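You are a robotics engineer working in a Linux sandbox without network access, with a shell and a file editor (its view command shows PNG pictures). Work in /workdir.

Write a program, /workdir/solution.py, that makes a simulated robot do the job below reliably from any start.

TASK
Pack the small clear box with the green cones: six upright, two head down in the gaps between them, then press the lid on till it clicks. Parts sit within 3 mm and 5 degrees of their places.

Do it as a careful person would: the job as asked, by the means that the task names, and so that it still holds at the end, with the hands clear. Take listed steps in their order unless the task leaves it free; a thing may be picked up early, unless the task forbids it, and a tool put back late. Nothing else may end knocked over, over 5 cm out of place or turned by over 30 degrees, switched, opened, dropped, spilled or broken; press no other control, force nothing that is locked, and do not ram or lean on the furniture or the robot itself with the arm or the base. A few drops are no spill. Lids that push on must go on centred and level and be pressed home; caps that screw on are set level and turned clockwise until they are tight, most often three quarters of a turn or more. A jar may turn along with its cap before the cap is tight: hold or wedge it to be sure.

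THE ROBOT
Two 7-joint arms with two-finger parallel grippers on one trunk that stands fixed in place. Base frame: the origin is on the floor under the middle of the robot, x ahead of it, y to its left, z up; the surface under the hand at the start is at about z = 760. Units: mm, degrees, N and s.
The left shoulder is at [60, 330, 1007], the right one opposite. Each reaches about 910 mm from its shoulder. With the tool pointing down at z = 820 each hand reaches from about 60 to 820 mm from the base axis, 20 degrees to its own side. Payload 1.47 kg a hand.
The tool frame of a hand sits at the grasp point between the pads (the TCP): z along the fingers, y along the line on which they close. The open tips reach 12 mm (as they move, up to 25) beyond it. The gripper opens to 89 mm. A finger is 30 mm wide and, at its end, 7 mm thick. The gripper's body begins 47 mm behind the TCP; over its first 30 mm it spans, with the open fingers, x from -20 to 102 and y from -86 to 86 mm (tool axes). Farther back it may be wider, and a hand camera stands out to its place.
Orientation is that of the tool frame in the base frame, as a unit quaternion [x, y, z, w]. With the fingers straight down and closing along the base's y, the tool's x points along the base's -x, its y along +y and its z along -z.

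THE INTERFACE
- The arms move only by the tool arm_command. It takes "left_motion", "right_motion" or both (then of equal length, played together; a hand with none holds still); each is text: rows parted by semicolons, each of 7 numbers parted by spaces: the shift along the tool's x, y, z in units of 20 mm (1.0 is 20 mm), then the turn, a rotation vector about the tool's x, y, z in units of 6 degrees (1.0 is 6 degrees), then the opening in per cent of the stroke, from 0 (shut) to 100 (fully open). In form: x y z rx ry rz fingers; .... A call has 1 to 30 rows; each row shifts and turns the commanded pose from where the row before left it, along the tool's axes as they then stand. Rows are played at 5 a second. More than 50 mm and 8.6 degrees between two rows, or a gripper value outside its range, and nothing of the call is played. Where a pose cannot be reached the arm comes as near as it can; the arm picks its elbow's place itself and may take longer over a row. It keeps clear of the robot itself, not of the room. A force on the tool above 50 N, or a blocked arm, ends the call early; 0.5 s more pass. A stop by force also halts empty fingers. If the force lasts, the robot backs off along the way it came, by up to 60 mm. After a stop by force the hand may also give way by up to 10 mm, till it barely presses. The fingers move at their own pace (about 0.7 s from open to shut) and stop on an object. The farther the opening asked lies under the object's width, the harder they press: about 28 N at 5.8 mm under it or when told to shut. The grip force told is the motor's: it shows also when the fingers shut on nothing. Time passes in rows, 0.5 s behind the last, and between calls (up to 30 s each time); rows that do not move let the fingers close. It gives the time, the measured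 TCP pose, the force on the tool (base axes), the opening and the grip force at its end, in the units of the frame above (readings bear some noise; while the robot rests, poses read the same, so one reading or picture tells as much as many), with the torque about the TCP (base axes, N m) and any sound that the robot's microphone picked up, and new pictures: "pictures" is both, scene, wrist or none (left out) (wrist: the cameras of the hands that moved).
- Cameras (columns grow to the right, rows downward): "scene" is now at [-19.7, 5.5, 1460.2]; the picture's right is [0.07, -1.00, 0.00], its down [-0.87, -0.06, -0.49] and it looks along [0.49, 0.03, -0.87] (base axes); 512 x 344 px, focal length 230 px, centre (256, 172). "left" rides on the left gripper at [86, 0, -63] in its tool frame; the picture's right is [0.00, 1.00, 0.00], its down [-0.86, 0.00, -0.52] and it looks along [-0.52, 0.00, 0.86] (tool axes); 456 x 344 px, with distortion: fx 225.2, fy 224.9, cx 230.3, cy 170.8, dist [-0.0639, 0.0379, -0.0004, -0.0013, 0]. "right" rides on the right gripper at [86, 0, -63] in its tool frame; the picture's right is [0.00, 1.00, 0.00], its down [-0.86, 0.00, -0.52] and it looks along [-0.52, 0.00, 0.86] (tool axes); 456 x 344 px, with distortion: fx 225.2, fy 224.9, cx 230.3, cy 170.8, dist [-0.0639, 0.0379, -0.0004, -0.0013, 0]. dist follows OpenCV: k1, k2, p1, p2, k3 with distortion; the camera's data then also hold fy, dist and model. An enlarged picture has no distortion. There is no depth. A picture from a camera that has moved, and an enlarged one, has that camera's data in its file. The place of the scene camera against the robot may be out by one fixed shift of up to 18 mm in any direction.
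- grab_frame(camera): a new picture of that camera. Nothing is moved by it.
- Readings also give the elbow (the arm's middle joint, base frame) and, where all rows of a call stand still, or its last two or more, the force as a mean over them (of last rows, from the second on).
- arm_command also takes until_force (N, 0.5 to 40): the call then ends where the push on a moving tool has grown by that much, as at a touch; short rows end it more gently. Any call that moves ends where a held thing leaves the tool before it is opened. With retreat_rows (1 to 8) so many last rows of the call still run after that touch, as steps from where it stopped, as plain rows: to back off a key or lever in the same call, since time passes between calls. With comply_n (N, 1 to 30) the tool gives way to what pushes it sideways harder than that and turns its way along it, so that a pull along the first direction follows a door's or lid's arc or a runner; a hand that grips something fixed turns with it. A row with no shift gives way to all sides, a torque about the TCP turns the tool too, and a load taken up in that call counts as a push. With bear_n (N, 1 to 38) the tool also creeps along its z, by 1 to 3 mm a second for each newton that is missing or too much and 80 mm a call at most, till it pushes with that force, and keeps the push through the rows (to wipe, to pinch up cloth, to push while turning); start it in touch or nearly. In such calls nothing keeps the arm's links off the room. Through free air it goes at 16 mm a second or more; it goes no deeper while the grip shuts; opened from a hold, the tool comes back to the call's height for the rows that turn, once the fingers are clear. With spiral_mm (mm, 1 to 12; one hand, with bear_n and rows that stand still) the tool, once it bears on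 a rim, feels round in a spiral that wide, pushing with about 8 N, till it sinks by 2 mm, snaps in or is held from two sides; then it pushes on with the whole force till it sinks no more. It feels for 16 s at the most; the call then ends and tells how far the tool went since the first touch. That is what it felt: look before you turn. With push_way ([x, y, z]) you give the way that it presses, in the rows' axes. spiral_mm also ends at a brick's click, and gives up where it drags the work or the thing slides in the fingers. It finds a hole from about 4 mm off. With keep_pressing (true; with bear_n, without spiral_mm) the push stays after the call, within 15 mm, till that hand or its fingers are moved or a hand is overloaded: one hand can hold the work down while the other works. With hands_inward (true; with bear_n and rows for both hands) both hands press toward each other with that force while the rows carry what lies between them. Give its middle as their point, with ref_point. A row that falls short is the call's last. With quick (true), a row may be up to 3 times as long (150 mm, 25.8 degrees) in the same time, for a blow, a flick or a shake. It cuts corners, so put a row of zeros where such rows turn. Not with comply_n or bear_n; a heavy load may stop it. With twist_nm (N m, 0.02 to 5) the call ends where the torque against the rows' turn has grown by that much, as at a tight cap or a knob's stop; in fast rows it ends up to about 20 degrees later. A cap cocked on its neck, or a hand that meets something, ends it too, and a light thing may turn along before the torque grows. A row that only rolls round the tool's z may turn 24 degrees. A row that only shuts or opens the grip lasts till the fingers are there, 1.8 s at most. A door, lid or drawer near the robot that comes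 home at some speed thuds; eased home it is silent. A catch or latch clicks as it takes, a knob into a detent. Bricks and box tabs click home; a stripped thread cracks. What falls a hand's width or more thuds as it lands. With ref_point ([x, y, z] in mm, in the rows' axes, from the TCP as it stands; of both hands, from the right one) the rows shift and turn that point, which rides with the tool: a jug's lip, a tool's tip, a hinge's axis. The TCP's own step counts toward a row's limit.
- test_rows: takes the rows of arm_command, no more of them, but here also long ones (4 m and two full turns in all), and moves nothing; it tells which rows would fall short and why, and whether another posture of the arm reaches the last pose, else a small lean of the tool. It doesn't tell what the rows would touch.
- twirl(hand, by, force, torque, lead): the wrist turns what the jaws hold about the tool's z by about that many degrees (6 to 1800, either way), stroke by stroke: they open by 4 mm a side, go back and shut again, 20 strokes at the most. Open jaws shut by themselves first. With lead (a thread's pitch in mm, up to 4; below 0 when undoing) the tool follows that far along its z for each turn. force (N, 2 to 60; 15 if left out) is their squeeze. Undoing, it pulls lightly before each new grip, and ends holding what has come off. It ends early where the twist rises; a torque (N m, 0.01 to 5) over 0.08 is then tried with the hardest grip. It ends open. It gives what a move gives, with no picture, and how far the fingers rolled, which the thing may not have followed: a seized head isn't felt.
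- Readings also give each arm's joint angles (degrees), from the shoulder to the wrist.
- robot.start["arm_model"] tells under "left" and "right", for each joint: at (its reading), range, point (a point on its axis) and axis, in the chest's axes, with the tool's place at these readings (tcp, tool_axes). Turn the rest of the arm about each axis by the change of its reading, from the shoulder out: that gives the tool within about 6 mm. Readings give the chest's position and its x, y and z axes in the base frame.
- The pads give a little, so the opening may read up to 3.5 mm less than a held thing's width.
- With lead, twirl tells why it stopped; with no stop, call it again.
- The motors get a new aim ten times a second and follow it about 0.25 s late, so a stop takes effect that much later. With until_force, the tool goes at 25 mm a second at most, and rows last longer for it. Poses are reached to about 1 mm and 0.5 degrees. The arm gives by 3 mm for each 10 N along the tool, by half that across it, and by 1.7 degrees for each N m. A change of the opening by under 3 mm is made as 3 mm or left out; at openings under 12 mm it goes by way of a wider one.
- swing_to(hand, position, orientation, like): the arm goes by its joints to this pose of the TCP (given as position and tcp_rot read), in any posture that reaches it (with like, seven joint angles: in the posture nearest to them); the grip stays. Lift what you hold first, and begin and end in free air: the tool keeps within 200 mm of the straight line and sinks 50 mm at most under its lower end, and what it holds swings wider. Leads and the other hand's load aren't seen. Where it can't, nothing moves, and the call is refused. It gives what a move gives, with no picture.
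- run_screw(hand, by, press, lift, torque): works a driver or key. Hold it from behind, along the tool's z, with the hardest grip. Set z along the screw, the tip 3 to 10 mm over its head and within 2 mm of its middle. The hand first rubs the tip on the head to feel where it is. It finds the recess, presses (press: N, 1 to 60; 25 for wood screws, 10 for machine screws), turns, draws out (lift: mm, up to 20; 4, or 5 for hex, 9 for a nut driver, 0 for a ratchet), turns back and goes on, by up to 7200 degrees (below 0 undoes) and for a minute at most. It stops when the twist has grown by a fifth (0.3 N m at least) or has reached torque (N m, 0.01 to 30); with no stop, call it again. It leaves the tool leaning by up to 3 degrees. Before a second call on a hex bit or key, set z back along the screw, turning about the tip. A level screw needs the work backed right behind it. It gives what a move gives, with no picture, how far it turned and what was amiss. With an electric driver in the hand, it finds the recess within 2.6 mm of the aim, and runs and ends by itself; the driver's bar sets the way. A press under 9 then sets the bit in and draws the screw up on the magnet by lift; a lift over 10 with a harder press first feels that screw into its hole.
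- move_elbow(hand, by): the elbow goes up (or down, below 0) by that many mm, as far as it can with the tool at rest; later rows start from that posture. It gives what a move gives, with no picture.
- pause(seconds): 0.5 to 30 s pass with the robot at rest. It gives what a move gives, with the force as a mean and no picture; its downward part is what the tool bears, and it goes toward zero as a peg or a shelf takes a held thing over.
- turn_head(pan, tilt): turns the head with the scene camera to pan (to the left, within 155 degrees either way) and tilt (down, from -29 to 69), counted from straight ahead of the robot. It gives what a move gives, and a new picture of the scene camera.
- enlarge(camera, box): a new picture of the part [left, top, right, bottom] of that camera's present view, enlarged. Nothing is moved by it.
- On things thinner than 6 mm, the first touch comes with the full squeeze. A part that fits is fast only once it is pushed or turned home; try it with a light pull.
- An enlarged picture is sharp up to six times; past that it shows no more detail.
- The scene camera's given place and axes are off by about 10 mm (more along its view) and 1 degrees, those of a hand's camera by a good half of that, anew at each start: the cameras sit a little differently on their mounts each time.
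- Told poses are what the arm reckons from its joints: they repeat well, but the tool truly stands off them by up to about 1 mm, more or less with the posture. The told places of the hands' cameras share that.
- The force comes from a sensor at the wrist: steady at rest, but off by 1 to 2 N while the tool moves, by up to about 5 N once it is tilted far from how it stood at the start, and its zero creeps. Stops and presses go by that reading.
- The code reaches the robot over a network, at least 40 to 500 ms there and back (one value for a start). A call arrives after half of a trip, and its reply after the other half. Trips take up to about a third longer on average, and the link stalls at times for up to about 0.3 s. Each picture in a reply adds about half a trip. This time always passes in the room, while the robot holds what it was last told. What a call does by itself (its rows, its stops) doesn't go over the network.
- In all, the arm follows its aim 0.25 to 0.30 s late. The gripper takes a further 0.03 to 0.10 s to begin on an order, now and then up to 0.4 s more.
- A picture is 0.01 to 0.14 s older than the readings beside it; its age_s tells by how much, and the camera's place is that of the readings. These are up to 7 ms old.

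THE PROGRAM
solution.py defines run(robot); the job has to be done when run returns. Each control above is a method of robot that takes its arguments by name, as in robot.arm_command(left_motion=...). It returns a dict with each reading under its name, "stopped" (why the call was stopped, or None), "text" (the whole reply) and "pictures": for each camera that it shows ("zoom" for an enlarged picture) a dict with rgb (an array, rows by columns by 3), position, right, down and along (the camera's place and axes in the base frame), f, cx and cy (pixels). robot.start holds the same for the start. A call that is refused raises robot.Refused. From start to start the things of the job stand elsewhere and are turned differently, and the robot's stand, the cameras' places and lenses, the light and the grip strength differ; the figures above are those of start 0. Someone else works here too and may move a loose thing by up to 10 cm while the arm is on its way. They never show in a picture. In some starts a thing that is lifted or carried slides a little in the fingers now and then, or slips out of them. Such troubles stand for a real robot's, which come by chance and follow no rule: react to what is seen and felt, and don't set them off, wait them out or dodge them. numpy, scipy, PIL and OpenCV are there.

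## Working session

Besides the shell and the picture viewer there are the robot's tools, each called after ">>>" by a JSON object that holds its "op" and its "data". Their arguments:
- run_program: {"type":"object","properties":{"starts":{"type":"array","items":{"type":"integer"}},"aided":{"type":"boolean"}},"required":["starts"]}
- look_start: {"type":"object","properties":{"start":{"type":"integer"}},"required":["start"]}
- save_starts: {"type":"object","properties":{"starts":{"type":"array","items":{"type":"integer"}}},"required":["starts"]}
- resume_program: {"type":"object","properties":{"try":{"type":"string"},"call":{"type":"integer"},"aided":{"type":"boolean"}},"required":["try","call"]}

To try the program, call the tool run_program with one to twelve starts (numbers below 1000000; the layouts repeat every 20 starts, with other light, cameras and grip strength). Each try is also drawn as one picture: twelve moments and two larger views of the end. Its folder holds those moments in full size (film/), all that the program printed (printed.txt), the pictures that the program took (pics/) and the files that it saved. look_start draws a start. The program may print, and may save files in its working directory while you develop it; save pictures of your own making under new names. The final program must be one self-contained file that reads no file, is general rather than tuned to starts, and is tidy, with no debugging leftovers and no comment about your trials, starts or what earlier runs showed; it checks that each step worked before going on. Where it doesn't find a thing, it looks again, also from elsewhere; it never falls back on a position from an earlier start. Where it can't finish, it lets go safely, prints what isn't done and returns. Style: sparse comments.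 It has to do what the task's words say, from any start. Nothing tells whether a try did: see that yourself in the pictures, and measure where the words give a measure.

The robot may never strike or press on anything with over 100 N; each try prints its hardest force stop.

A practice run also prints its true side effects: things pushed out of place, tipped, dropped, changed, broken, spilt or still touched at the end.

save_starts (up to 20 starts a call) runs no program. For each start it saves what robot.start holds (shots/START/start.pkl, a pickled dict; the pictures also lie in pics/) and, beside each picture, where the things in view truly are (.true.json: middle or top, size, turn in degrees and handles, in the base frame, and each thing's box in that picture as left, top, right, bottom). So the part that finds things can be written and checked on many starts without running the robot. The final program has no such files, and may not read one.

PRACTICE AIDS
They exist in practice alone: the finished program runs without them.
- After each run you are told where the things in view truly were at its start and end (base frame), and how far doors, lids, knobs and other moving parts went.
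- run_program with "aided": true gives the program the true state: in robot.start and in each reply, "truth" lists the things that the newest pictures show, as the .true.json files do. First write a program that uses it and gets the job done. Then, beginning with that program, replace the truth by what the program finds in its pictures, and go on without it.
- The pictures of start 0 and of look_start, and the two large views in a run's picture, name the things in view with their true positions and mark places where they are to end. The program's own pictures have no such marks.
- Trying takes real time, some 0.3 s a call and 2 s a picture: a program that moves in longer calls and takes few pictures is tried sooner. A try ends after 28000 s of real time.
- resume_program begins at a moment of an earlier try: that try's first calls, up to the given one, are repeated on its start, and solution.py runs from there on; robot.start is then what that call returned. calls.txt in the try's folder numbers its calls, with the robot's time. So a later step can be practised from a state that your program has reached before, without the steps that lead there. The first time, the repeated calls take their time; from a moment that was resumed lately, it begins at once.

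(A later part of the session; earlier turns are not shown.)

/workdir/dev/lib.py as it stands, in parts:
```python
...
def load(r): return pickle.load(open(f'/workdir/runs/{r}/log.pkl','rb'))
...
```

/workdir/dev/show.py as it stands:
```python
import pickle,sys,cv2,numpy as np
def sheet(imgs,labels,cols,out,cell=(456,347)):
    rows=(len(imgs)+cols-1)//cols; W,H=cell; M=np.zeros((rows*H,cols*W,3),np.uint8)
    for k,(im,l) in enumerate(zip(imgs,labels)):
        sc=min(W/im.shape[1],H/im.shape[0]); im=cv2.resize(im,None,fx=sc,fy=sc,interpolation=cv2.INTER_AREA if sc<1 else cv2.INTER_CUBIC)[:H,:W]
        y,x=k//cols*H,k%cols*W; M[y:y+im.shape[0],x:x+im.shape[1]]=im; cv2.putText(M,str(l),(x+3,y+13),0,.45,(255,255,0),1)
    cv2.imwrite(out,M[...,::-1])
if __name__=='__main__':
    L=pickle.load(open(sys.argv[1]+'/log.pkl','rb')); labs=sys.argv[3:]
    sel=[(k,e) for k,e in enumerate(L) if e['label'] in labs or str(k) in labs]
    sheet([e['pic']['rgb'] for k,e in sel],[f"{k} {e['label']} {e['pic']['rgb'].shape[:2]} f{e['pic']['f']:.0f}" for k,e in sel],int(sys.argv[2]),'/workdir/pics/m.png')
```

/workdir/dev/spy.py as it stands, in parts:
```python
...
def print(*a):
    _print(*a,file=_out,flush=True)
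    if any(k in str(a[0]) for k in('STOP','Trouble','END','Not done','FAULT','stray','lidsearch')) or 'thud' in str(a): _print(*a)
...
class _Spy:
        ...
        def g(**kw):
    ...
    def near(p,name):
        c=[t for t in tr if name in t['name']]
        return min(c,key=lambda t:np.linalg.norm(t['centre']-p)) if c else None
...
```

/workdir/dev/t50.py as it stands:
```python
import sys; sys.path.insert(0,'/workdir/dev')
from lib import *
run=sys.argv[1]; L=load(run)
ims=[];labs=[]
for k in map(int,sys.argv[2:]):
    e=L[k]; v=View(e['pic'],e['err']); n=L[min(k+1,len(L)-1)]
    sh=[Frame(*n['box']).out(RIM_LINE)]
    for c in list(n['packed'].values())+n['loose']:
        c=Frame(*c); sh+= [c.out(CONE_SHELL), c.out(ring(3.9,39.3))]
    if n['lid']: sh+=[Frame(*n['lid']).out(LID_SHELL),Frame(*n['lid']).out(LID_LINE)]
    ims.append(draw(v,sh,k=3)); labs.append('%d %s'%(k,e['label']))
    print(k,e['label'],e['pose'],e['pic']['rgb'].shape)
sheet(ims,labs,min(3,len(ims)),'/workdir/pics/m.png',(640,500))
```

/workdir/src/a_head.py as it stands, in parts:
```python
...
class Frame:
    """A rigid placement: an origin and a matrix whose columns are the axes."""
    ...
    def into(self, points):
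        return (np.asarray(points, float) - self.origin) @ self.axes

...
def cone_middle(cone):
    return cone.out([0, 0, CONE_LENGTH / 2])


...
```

```bash
cd /workdir; grep -B26 -A3 "STOP.*limit" runs/022_start18/report.txt | cut -c1-180; for s in 17 19 23; do echo == $s; grep -A5 "9.5\] 0.0" runs/022_start$s/report.txt | cut -c1-170; done; sed -n 305,328p runs/022_start18/calls.txt | tr '\n' ';'
```

```text
[193 270s p57] put True [-0.1 -0.3 -0.1 -0.1  0.2  0. ] fall 0.2 pose left [271.1  -1. ]
[198 275s p58] inspect 0.9,1.3 0.8,0.5 -0.3,0.7 0.9,-0.3 - - - - loose 4 drift [-0.6  0.3]
[199 275s p58] move [ -76.9 -153.2   20.1] tilt 0 -> [-22.8 -11.4   9.5] 180.0 left [271.3 -10. ] [256.3 -10. ] w 9.9/22.9 cost 0.8
[207 287s p60] load w10.0/28N moved [0.2 0.2 0.2] lean -0.0 ag 1.00 truth-est [ 0.3  0.2 -1.1] tilt 1 est 1
[209 290s p61] load w10.0/28N moved [-0.   0.   0.1] lean 0.3 ag 0.93 truth-est [-0.  -0.1 -1.4] tilt 1 est 1
[212 295s p61] put False [ 0.3 -0.2 -0.4  0.   0.1 -0. ] fall 0.0 pose left [256.3 -10.2]
[217 300s p62] inspect 0.9,1.3 1.1,0.4 0.0,1.3 0.9,-0.3 0.3,0.1 - - - loose 3 drift [-0.2  0.1]
[239 346s p68] move [   0.4 -107.7    7.5] tilt 99 -> [ -70. -110.    0.] 180.0 right [-159.6  -60. ] [-163.8   39.1] w 12.7/25.7 cost 11.5
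[247 361s p70] load w12.4/28N moved [0.  0.2 0.2] lean -0.3 ag 0.95 truth-est [ 0.5  0.1 -1.1] tilt 99 est 100
[249 365s p71] load w12.4/28N moved [-0.  0. -0.] lean -0.0 ag 0.18 truth-est [ 1.4  0.4 -0.9] tilt 0 est 1
[252 371s p71] put True [-0.3  0.   0.4 -0.2  0.   0.2] fall 0.0 pose right [-164.    39.6]
[258 376s p72] move [ -70.3 -109.3   20. ] tilt 0 -> [  0.  -11.4   9.5] 180.0 right [-163.9    0. ] [-178.9    0. ] w 9.9/22.9 cost 0.9
[266 387s p74] load w10.0/28N moved [-0.4 -0.1  0.1] lean 0.6 ag 0.96 truth-est [ 0.8 -0.4 -1.5] tilt 1 est 1
[268 390s p75] load w10.0/27N moved [-0.2  0.1  0.1] lean 0.3 ag 0.93 truth-est [ 1.   0.4 -0.9] tilt 1 est 0
[271 395s p75] put False [ 0.2 -0.  -0.6 -0.  -0.2  0. ] fall 0.0 pose right [-178.9   -1. ]
[276 400s p76] inspect 0.9,1.2 1.2,0.3 -0.1,1.4 1.2,-0.4 -0.6,-0.1 0.2,1.7 - - loose 3 drift [-0.4  0. ]
[277 400s p76] move [ 115.1 -121.4    6.4] tilt 99 -> [-12.    0.    9.5] 0.0 right [-260.6  -45. ] [-223.9   35.9] w 20.8/33.8 cost 7.8
[285 418s p78] load w20.8/27N moved [-0.6  0.1  0.4] lean 0.2 ag 0.96 truth-est [ 1.  -0.8 -0.4] tilt 99 est 99
[287 422s p79] load w20.8/28N moved [-0.  -0.   0.1] lean 0.1 ag 0.52 truth-est [ 1.  -0.7 -0.8] tilt 180 est 180
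[290 426s p79] put False [-0.  -0.  -0.2  0.2 -0.1 -0.2] fall 8.9 pose right [-223.7   35.6]
[295 432s p80] inspect 1.0,1.3 1.5,0.5 0.3,1.3 1.1,-0.4 -0.3,-0.1 0.1,1.8 -1.7,-0.7 - loose 1 drift [-0.9  0.1]
[296 432s p80] move [124.  -68.5   7.2] tilt 99 -> [12.   0.   9.5] 0.0 right [-280.4  -35. ] [-223.8   45.9] w 20.8/33.8 cost 7.8
[304 446s p82] load w20.8/28N moved [-0.6 -0.   0.2] lean 0.2 ag 0.97 truth-est [ 0.8 -0.5 -0.2] tilt 99 est 99
[306 450s p83] load w20.8/28N moved [-0.1  0.1 -0. ] lean 0.1 ag 0.18 truth-est [ 1.2 -0.1 -1.1] tilt 180 est 180
[309 454s p83] put False [-0.3 -0.3 -0.3  0.1 -0.2  0.1] fall 12.2 pose right [-223.7   45.5]
[314 461s p84] inspect 1.1,1.3 1.5,0.4 0.3,1.4 1.1,-0.4 -0.3,-0.1 0.2,1.8 -1.7,-0.7 2.1,-0.7 loose 0 drift [-0.9  0.1]
   [321 472s] STOP stopped in row 1 (right hand): the force on the tool passed its limit 
Trouble: the right arm did not get through: stopped in row 1 (right hand): the force on the tool passed its limit at 50 N (the readings are from after the stop); the commanded pose
[342 501s p94] lidsearch [147.7  95.4  33.9] tilt 71 az 1 0.28 truth-est [-57.3  -9.9  52.2] tilt 30 yaw 61.0
[345 506s p95] inspect 1.1,1.4 1.4,0.5 0.2,1.1 1.0,-0.3 -0.3,-0.1 0.2,2.0 -1.7,-0.6 2.0,-0.6 loose 0 drift [-0.9  0.1]
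== 17
[345 490s p91] move [126.6 -67.2   6.6] tilt 99 -> [-12.    0.    9.5] 0.0 left [259.5  20. ] [ 86.4 -60.9] w 20.8/33.8 cost 11.6
[353 503s p93] load w20.8/26N moved [-0.9 -0.6  0.7] lean -0.4 ag 0.91 truth-est [-0.   2.1 -1.2] tilt 99 est 99
[355 510s p94] load w20.8/26N moved [0. 0. 0.] lean -0.0 ag 0.11 truth-est [ 1.2  1.4 -1.4] tilt 179 est 180
[358 514s p94] put False [-0.3 -0.3  0.9  0.1 -0.   0.1] fall 18.8 pose left [ 86.5 -60.6]
[363 520s p95] inspect -0.4,1.0 1.0,1.0 0.8,0.2 -0.1,0.5 -0.4,0.5 0.4,0.9 -1.2,-0.3 - loose 1 drift [-0.7 -0.2]
[364 520s p95] move [ 115.2 -120.     7.9] tilt 99 -> [12.   0.   9.5] 0.0 left [ 94.1 -40. ] [41.4 40.9] w 20.8/33.8 cost 6.9
[373 536s p97] load w20.8/25N moved [-0.1 -0.2  0.3] lean -0.3 ag 0.94 truth-est [ 1.5  1.4 -1.9] tilt 99 est 99
[375 540s p98] load w20.8/26N moved [-0.1  0.1 -0. ] lean 0.1 ag 0.09 truth-est [ 0.7  0.9 -2. ] tilt 178 est 178
[378 544s p98] put False [-0.4  0.5  0.5 -0.2  0.1  0.1] fall 6.7 pose left [41.2 41.2]
[383 550s p99] inspect -0.4,0.9 0.9,0.9 0.6,0.1 1.1,-0.9 -0.6,0.5 0.3,0.9 -1.2,-0.3 1.9,-1.7 loose 0 drift [-0.7 -0.2]
[392 565s p101] load w46.0/8N moved [-0.8 -1.2  0.4] lean -0.0 ag 0.91 truth-est [ 0.1  0.9 -2.1] tilt 0 est 0
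== 19
[411 612s p121] move [   2.5 -108.2    6.6] tilt 99 -> [-12.    0.    9.5] 0.0 left [ 45.1 -35. ] [60.  45.9] w 20.8/33.8 cost 7.9
[419 626s p123] load w20.8/28N moved [0.8 0.4 0.9] lean 1.1 ag 0.91 truth-est [ 0.6 -1.6 -1.1] tilt 99 est 100
[421 630s p124] load w20.8/28N moved [ 0. -0.  0.] lean -0.0 ag 0.15 truth-est [ 0.2 -1.7 -0.2] tilt 177 est 177
[424 634s p124] put False [ 0.2  0.   0.2 -0.   0.2  0.1] fall 10.9 pose left [60. 45.]
[429 640s p125] inspect -0.0,-1.1 0.3,0.8 0.7,0.7 0.2,0.1 -0.3,-0.6 -0.3,0.1 0.8,0.1 - loose 1 drift [-0.6 -0.4]
[430 640s p125] move [ -71.1 -112.2   20.3] tilt 0 -> [   0. -110.    0.] 80.90972307917768 left [ 75. -60.] [75.  39.1] w 13.2/26.2 cost 6.0
--
[449 670s p129] move [   2.2 -106.     7.4] tilt 99 -> [12.   0.   9.5] 0.0 left [ 70.6 -35. ] [60.  45.9] w 20.8/33.8 cost 7.0
[457 681s p131] load w20.8/28N moved [0.3 0.3 0.6] lean 0.6 ag 0.85 truth-est [ 0.4 -1.8 -1.5] tilt 99 est 100
[459 685s p132] load w20.8/28N moved [-0.1  0.  -0. ] lean 0.0 ag 0.06 truth-est [-0.2 -1.8 -1.1] tilt 178 est 178
[462 690s p132] put False [-0.5  0.1  0.3  0.1  0.  -0.1] fall 10.8 pose left [60.1 45.3]
[467 696s p133] inspect -0.1,-1.6 0.4,0.8 0.8,0.7 0.1,0.1 -0.4,-0.5 -0.0,0.2 0.9,0.1 0.1,-0.1 loose 0 drift [-0.6 -0.4]
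[476 710s p135] load w45.9/10N moved [-0.6  1.1  0.6] lean -0.0 ag 0.99 truth-est [ 0.2 -2.  -2.1] tilt 0 est 1
== 23
[213 353s p58] move [-120.1   11.3    7.5] tilt 99 -> [-12.    0.    9.5] 0.0 right [-81.  20.] [-85.3 -60.9] w 20.8/33.8 cost 10.2
[221 367s p60] load w20.8/28N moved [-0.1  0.1 -0.2] lean 0.4 ag 0.84 truth-est [-0.1  0.3 -0.7] tilt 99 est 99
[223 371s p61] load w20.8/28N moved [-0.1  0.2  0.1] lean -0.1 ag 0.92 truth-est [ 0.4 -1.  -0.7] tilt 178 est 180
[226 376s p61] put False [ 0.4 -0.7  0.2 -0.2 -0.  -0.4] fall 19.5 pose right [-85.4 -61.2]
[231 382s p62] inspect 0.8,0.3 -0.9,-0.0 0.4,-0.9 0.8,0.1 -0.8,0.4 -0.3,-0.6 -0.7,-0.7 - loose 1 drift [-0.4 -0.5]
[232 382s p62] move [ 114.7 -122.     6.8] tilt 99 -> [12.   0.   9.5] 0.0 right [-75.2  35. ] [-40.2 -45.9] w 20.8/33.8 cost 7.7
[240 398s p64] load w20.8/28N moved [-0.4  0.1  0.4] lean 0.0 ag 0.92 truth-est [ 2.  -0.9  0.4] tilt 104 est 99
[242 402s p65] load w20.8/28N moved [0. 0. 0.] lean -0.0 ag 0.17 truth-est [ 1.7 -1.2 -0.1] tilt 174 est 180
[245 407s p65] put False [-0.3  0.3 -0.1 -0.   0.1  0.3] fall 11.6 pose right [-40.3 -45.8]
[250 413s p66] inspect 0.6,-0.2 -0.8,-0.1 0.4,-1.1 0.6,0.2 -0.9,0.4 0.1,-0.3 -0.7,-0.8 0.1,-1.0 loose 0 drift [-0.4 -0.5]
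[259 428s p68] load w45.6/8N moved [0.4 0.7 0.5] lean 0.1 ag 0.98 truth-est [-0.5 -0.4 -0.7] tilt 0 est 0
305 450.0 s arm_command;306 450.1 s enlarge;307 451.1 s arm_command;308 452.7 s arm_command;309 454.5 s arm_command;310 455.7 s arm_command;311 457.1 s arm_command;312 457.6 s test_rows;313 460.6 s arm_command;314 460.7 s enlarge;315 462.4 s test_rows;316 466.4 s arm_command;317 466.5 s enlarge;318 467.4 s arm_command;319 469.4 s arm_command;320 471.4 s arm_command;321 472.3 s arm_command;322 473.3 s arm_command;323 475.7 s arm_command;324 476.7 s arm_command;325 483.3 s arm_command;326 485.5 s arm_command;327 487.0 s swing_to;328 487.1 s enlarge;
```

```bash
cd /workdir && python dev/t50.py 022_start18 85 86 91 92 93 94; python - <<'E'
import pickle
L=pickle.load(open('/workdir/runs/022_start18/log.pkl','rb'))
for k in (84,85,86,91,92,93,94): print(k,L[k]['label'],[(t['centre'],t['yaw'],t['tilt']) for t in L[k]['truth'] if 'lid' in t['name']],L[k]['pose'],L[k]['width'],L[k]['gap'])
E
```

```text
85 take_lid [ 451.9  -153.5   832.1  -279.08   -0.15   -0.17] (347, 456, 3)
86 survey None (344, 512, 3)
91 survey None (344, 512, 3)
92 find_lid [ 504.2  -181.4   885.9   -28.74   -5.11    0.11] (347, 456, 3)
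93 find_lid [ 444.1  -148.    861.    -28.51   29.76    0.03] (347, 456, 3)
94 find_lid [ 455.9  -145.5   861.2  -118.47   30.13   -0.4 ] (347, 456, 3)
84 inspect [([453.0, -153.0, 770.0], -99.0, 0)] [ 3.44000000e+02  3.79000000e+01  8.78800000e+02 -2.08727269e+02
 -1.52231061e+01  1.36857256e-01] 26.4 93.0
85 take_lid [([453.0, -153.0, 770.0], -99.0, 0)] [ 4.51900000e+02 -1.53500000e+02  8.32100000e+02 -2.79083463e+02
 -1.48691537e-01 -1.74352370e-01] 75.2 93.0
86 survey [([301.0, -381.0, 1032.0], 160.0, 0)] None None 93.0
91 survey [([301.0, -381.0, 1032.0], 160.0, 0)] None None 93.0
92 find_lid [([504.0, -181.0, 867.0], 151.0, 5)] [ 5.04200000e+02 -1.81400000e+02  8.85900000e+02 -2.87351135e+01
 -5.11491338e+00  1.09470346e-01] 50.8 93.0
93 find_lid [([453.0, -153.0, 846.0], 151.0, 30)] [ 4.44100000e+02 -1.48000000e+02  8.61000000e+02 -2.85118087e+01
  2.97571368e+01  3.04735635e-02] 50.8 93.0
94 find_lid [([452.0, -154.0, 846.0], 61.0, 30)] [ 4.55900000e+02 -1.45500000e+02  8.61200000e+02 -1.18473487e+02
  3.01286991e+01 -4.00999748e-01] 50.8 93.0
```

View /workdir/pics/m.png

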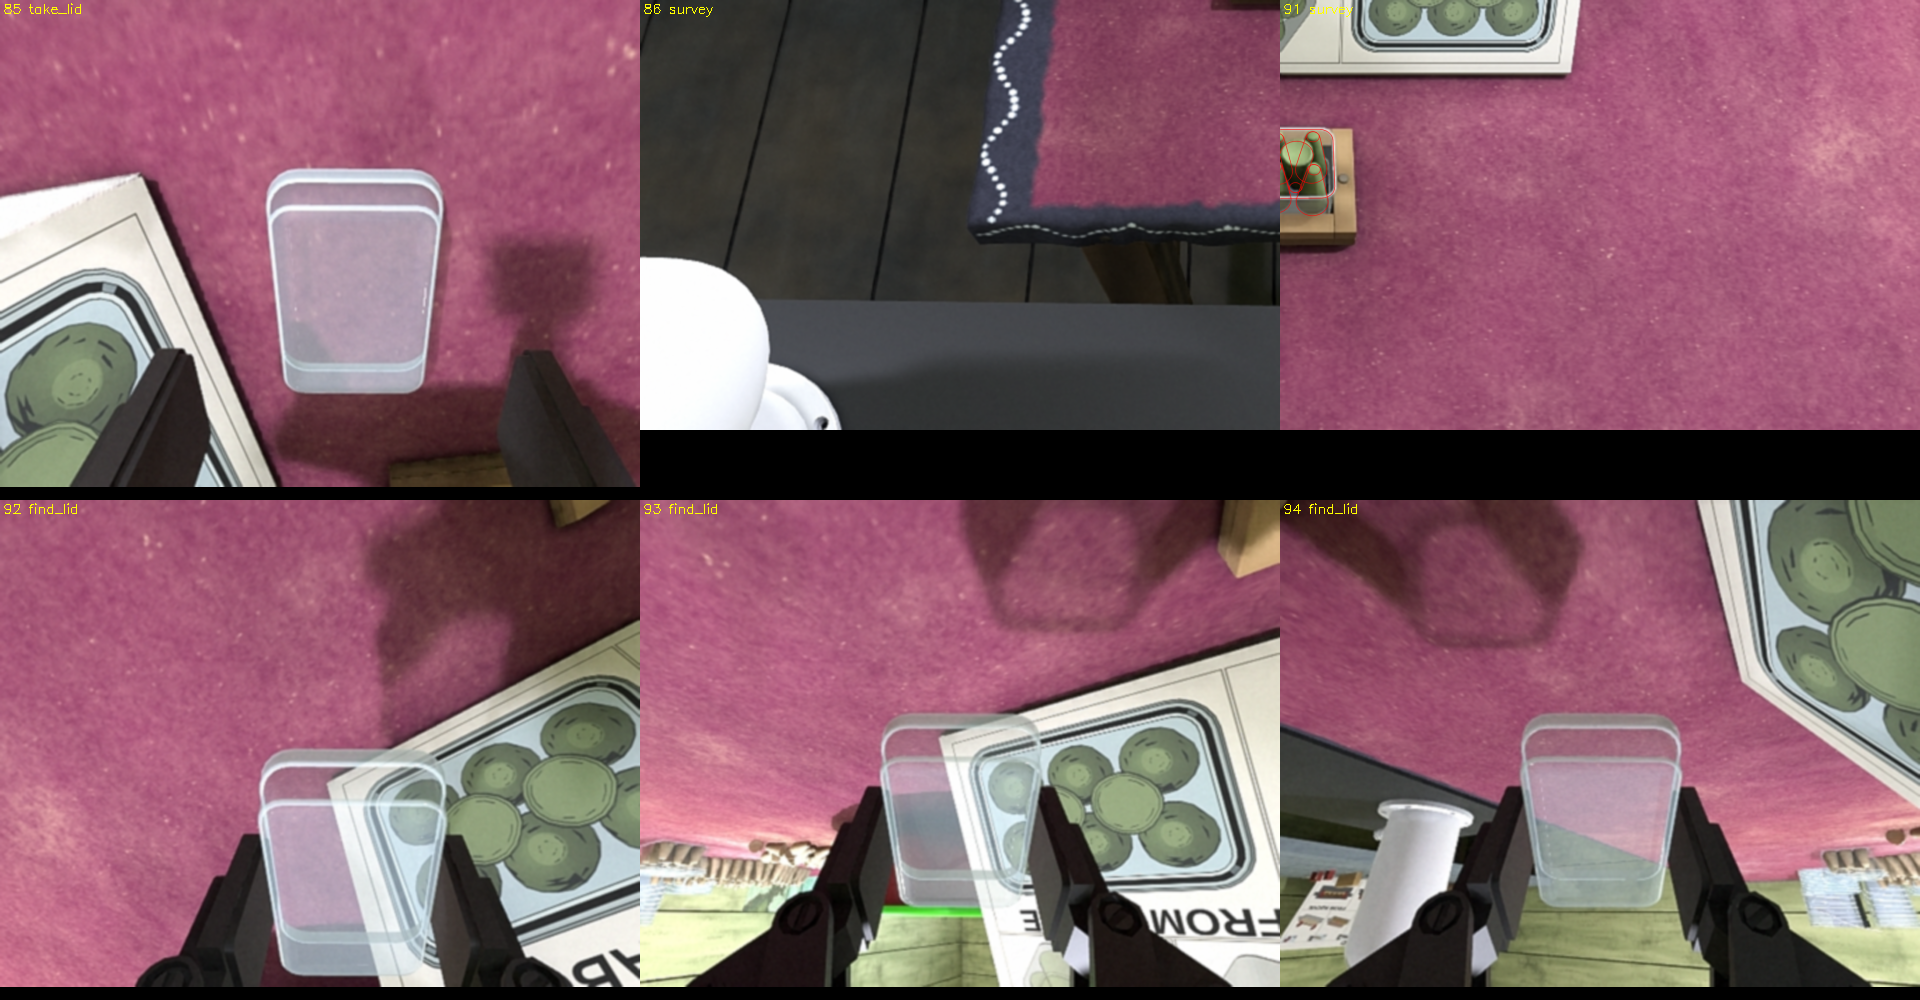

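```bash
cd /workdir && cat > dev/t53.py <<'E'
import sys; sys.path.insert(0,'/workdir/dev')
from lib import *
np.set_printoptions(precision=1,floatmode='fixed',sign=' ')
for d in sorted(sum([glob.glob('/workdir/runs/'+g) for g in sys.argv[1:]],[])):
    run=os.path.basename(d)
    if not os.path.exists(d+'/log.pkl'): continue
    L=load(run); ks=[k for k,e in enumerate(L[:-1]) if e['label']=='inspect' and len(L[k+1]['packed'])==8]
    if not ks: continue
    k=ks[0]; n=L[k+1]; box=Frame(*n['box']); mine={p:box.into(cone_middle(Frame(*c)))[:2] for p,c in n['packed'].items()}
    ups=[p for p in mine if p[1]!=0]; gaps=sorted(p for p in mine if p[1]==0)
    out=[run,'mine',np.concatenate([mine[g]-[np.sign(g[0])*11.5,0] for g in gaps])]
    for j in [k]+[j for j in range(k+1,len(L)) if L[j]['label']=='check_seat']:
        tr=[t for t in L[j]['truth'] if 'green inc' in t['name']]
        if len(tr)<8: continue
        P=box.into([t['centre'] for t in tr])[:,:2]; near=lambda p:np.argmin(np.linalg.norm(P-p,axis=1))
        shift=np.mean([P[near(p)]-mine[p] for p in ups],0)
        out+=['|',np.concatenate([P[near(g)]-shift-[np.sign(g[0])*11.5,0] for g in gaps]),''.join(' t%d'%tr[near(g)]['tilt'] for g in gaps if tr[near(g)]['tilt']<180),'s',shift]
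    print(*out)
E
python dev/t53.py '02*'
```

```text
020_start11 mine [ 0.1  0.5 -0.7 -0.3] | [ 0.7  1.0 -0.3  0.3]  s [-0.7 -0.4] | [-1.7 -1.0 -0.3  0.3]  s [ 0.1 -0.9] | [-1.6 -0.8 -0.2  0.5]  s [ 0.1 -1.1]
020_start4 mine [ 0.3  1.5 -1.4  0.5] | [-0.1  1.6 -0.9  0.7]  s [ 0.2 -0.1] | [-0.1  1.6 -0.9  0.7]  s [ 0.2 -0.1] | [ 0.7  2.3 -1.3  0.5]  s [-0.6 -0.8]
020_start5 mine [-1.2 -1.0 -0.4 -1.9] | [-0.9 -0.3 -0.1 -1.6]  s [ 1.1  0.9] | [-0.8 -0.7 -0.0 -1.9]  s [ 1.0  1.2] | [-1.7 -1.0 -1.0 -2.2]  s [ 2.2  0.6]
020_start7 mine [-0.5  1.0 -1.1  0.2] | [-0.8  1.5 -0.8  0.6]  s [-0.5  0.0] | [-0.4  1.5 -0.4  0.6]  s [ 0.2  0.0] | [-0.4  0.5 -0.4 -0.4]  s [ 0.2  0.0]
022_start17 mine [-1.2 -0.3  1.9 -1.7] | [-1.3 -0.9  1.8 -1.3]  s [-0.7  0.8] | [-1.3 -1.1  1.8 -1.5]  s [-0.7  1.0] | [-1.3 -0.4  1.8 -1.8]  s [-0.7  0.3]
022_start18 mine [-1.7 -0.7  2.1 -0.7] | [-1.4 -0.7  2.6 -0.2]  s [-0.6  0.1]
022_start19 mine [ 0.9  0.1  0.1 -0.1] | [ 0.9  0.6  0.5 -0.3]  s [ 0.3  0.4] | [ 0.5  2.7  0.7  0.7]  s [ 0.3  0.4] | [ 0.5  2.7  0.5 -0.3]  s [-0.9 -0.3]
022_start23 mine [-0.7 -0.8  0.1 -1.0] | [-0.4 -0.9 -0.3 -0.8]  s [ 0.1 -0.0] | [ 0.5 -2.1  0.6 -2.0]  s [ 1.0 -1.0] | [ 0.4 -2.6  0.6 -1.5]  s [ 1.1 -0.5]
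```

```bash
cd /workdir && for s in 19 23 17; do tail -10 runs/022_start$s/report.txt | head -7| cut -c1-170; done; sed -n 476,486p runs/022_start19/calls.txt | tr '\n' ';'; cat > dev/probe4.py <<'E'
import numpy as np
def run(robot):
    np.set_printoptions(precision=1,suppress=True,linewidth=200)
    def show(r,t):
        tr=robot.grab_frame(camera='left')['truth']
        print(t,np.array(r['left_position']),np.array(r['left_contact_force']),r['left_gripper_width'],' '.join(f"{x['name'][6:9]}{[int(c) for c in x['centre']]}{int(x['yaw'])}/{x['tilt']}" for x in tr if x['tilt']>150 or 'clear' in x['name']))
    show(robot.start,'s')
    g=100*43/88.8
    for k in range(14):
        r=robot.arm_command(left_motion=f'0 0 0.05 0 0 0 {g}; 0 0 0 0 0 0 {g}'); show(r,k)
        if r['left_contact_force'][2]>4: break
    for w in (48,52,56,60,65):
        g=100*w/88.8; r=robot.arm_command(left_motion=f'0 0 0 0 0 0 {g}; 0 0 0 0 0 0 {g}'); show(r,w)
E
cp dev/probe4.py solution.py
```

```text
[476 710s p135] load w45.9/10N moved [-0.6  1.1  0.6] lean -0.0 ag 0.99 truth-est [ 0.2 -2.  -2.1] tilt 0 est 1
[478 713s p136] load w52.1/24N moved [ 0.   0.  -0.5] lean 0.0 ag 0.98 truth-est [ 0.3 -2.3 -1.2] tilt 1 est 0
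[481 717s p136] put True [ 0.3  0.  -0.3 -0.   0.1 -0.2] fall 0.0 pose left [103.9  -0.2]
[486 722s p137] lid [-0.2  2.  34. ] tilt 1.2 yaw 0.2 ag 0.98
   [499 737s] HEARD snap
[499 737s p137] press [ 0.  -0.3 -2.5] [-8.6  4.1 25.6]
[503 742s p138] lid [-1.4  0.6 32.9] tilt 1.1 yaw 0.2 ag 0.98
[259 428s p68] load w45.6/8N moved [0.4 0.7 0.5] lean 0.1 ag 0.98 truth-est [-0.5 -0.4 -0.7] tilt 0 est 0
[261 432s p69] load w52.0/25N moved [ 0.5 -0.  -1. ] lean -0.3 ag 0.98 truth-est [-0.6  0.2 -0.8] tilt 0 est 0
[264 436s p69] put True [-0.5  0.1 -0.3  0.1  0.2  0.2] fall 0.0 pose right [-85.2   0.5]
[269 442s p70] lid [ 0.3 -0.5 34.2] tilt 1.7 yaw 0.3 ag 1.00
   [278 455s] HEARD snap
[278 455s p70] press [ 0.7  1.1 -2.2] [-0.2  0.7 13.8]
[282 459s p71] lid [ 0.5 -0.6 32.7] tilt 1.7 yaw 0.1 ag 0.97
[392 565s p101] load w46.0/8N moved [-0.8 -1.2  0.4] lean -0.0 ag 0.91 truth-est [ 0.1  0.9 -2.1] tilt 0 est 0
[394 568s p102] load w51.7/25N moved [0.7 0.  1.8] lean -0.4 ag 0.97 truth-est [-0.2  1.4 -1.6] tilt 0 est 0
[397 572s p102] put True [ 0.2 -0.1 -0.1  0.3 -0.2 -0.2] fall 0.0 pose left [88.1 -0.1]
[402 577s p103] lid [ 0.3 -0.7 33.8] tilt 0.7 yaw 0.2 ag 0.97
   [411 588s] HEARD snap
[411 588s p103] press [ 0.8 -0.9 -1.2] [-2.7  0.4 12.8]
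[415 592s p104] lid [-0.2 -1.2 32.6] tilt 0.7 yaw 0.1 ag 0.98
476 709.7 s enlarge;477 712.6 s arm_command;478 712.7 s enlarge;479 713.6 s arm_command;480 714.6 s arm_command;481 716.6 s arm_command;482 717.8 s arm_command;483 719.2 s arm_command;484 719.8 s test_rows;485 721.8 s arm_command;486 721.9 s enlarge;
```

>>> {"op": "resume_program", "data": {"try": "022_start19", "call": 480, "aided": true}}

```text
start 19: the program ran to its end; ended at 733 s after 31 calls; force stops 0; side effects: none; picture: runs/023_start19/film.png
truly, at the start (base frame, mm): green incense cone middle [409.0, 82.0, 780.0], turned 121.0 degrees; green incense cone middle [357.0, 172.0, 780.0], turned 141.0 degrees; green incense cone middle [459.0, 134.0, 780.0], turned 164.0 degrees; green incense cone middle [412.0, 143.0, 780.0], turned -169.0 degrees; green incense cone middle [440.0, 47.0, 780.0], turned -89.0 degrees; green incense cone middle [500.0, 177.0, 780.0], turned -60.0 degrees; green incense cone middle [440.0, -107.0, 767.0], turned 112.0 degrees; green incense cone middle [494.0, -103.0, 767.0], turned 92.0 degrees; raised clear lid middle [580.0, -103.0, 770.0], turned -78.0 degrees; small clear box middle [531.0, 34.0, 783.0], turned -76.0 degrees; packing leaflet middle [689.0, 73.0, 893.0], turned -76.0 degrees
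truly, at the end (base frame, mm): green incense cone middle [538.0, 58.0, 790.0], turned 121.0 degrees; green incense cone middle [515.0, 53.0, 790.0], turned 140.0 degrees; green incense cone middle [543.0, 36.0, 790.0], turned -121.0 degrees; green incense cone middle [526.0, 9.0, 790.0], turned -139.0 degrees; green incense cone middle [546.0, 14.0, 790.0], turned -88.0 degrees; green incense cone middle [530.0, 44.0, 790.0], turned -58.0 degrees; green incense cone middle [535.0, 23.0, 790.0], turned 62.0 degrees; green incense cone middle [520.0, 31.0, 790.0], turned -76.0 degrees; raised clear lid middle [532.0, 34.0, 805.0], turned -76.0 degrees; small clear box middle [531.0, 34.0, 783.0], turned -76.0 degrees; packing leaflet middle [689.0, 73.0, 893.0], turned -76.0 degrees
s [531.5  33.5 830.2] [-0.6  0.2  0.1] 52.5 inc[529, 44, 790]-58/180 inc[534, 22, 790]62/180  cl[532, 34, 812]-76/1 cle[531, 34, 783]-76/0
0 [531.4  33.5 828.6] [-0.3  0.   0. ] 52.5 inc[529, 44, 790]-58/180 inc[534, 22, 790]62/180  cl[532, 34, 811]-76/1 cle[531, 34, 783]-76/0
1 [531.4  33.5 828.8] [-0.3 -0.1  0.1] 52.5 inc[529, 44, 790]-58/180 inc[534, 22, 790]62/180  cl[532, 34, 811]-76/1 cle[531, 34, 783]-76/0
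2 [531.3  33.9 827.6] [-0.3 -0.4 -0.1] 52.5 inc[529, 44, 790]-58/180 inc[534, 22, 790]62/180  cl[532, 34, 810]-76/1 cle[531, 34, 783]-76/0
3 [531.4  33.7 826.7] [-0.4  0.1  0.3] 52.5 inc[529, 44, 790]-58/180 inc[534, 22, 790]62/180  cl[532, 34, 809]-76/1 cle[531, 34, 783]-76/0
4 [531.3  33.8 825.6] [-0.5  0.   0.3] 52.5 inc[529, 44, 790]-58/180 inc[534, 22, 790]62/180  cl[532, 34, 808]-76/1 cle[531, 34, 783]-76/0
5 [531.4  33.6 824.6] [-0.6  0.1  0.2] 52.5 inc[529, 44, 790]-58/179 inc[535, 23, 790]62/180  cl[532, 34, 807]-76/1 cle[531, 34, 783]-76/0
6 [531.4  33.7 823.4] [-0.9 -0.1  0.1] 52.5 inc[530, 45, 790]-58/180 inc[535, 23, 790]62/180  cl[532, 34, 806]-76/1 cle[531, 34, 783]-76/0
7 [531.5  33.7 822.9] [-0.4 -0.3  0.8] 52.5 inc[530, 45, 790]-58/180 inc[535, 23, 790]62/180  cl[532, 34, 805]-76/1 cle[531, 34, 783]-76/0
8 [531.7  33.6 822.5] [-0.5  0.   2.5] 52.5 inc[530, 45, 790]-58/180 inc[535, 23, 790]62/180  cl[532, 34, 805]-76/1 cle[531, 34, 783]-76/0
9 [531.8  33.3 822.4] [-1.   0.3  4.1] 52.5 inc[530, 44, 790]-58/180 inc[535, 23, 790]62/180  cl[532, 34, 804]-76/1 cle[532, 34, 783]-76/0
48 [531.6  33.4 822.8] [-0.3 -0.1  0.6] 52.5 inc[530, 44, 790]-58/180 inc[535, 23, 790]62/180  cl[532, 34, 805]-76/1 cle[531, 34, 783]-76/0
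52 [531.5  33.5 822.6] [-0.1 -0.3 -0.1] 52.5 inc[530, 44, 790]-58/180 inc[535, 23, 790]62/180  cl[532, 34, 805]-76/0 cle[531, 34, 783]-76/0
56 [531.5  33.5 822.6] [-0.1  0.1  0.2] 56.4 inc[530, 44, 790]-58/180 inc[535, 23, 790]62/180  cl[532, 34, 805]-76/0 cle[531, 34, 783]-76/0
60 [531.5  33.5 822.6] [-0.2 -0.2  0.2] 60.4 inc[530, 44, 790]-58/180 inc[535, 23, 790]62/180  cl[532, 34, 805]-76/0 cle[531, 34, 783]-76/0
65 [531.5  33.5 822.6] [-0.3 -0.1 -0.1] 65.3 inc[530, 44, 790]-58/180 inc[535, 23, 790]62/180  cl[532, 34, 805]-76/0 cle[531, 34, 783]-76/0
```

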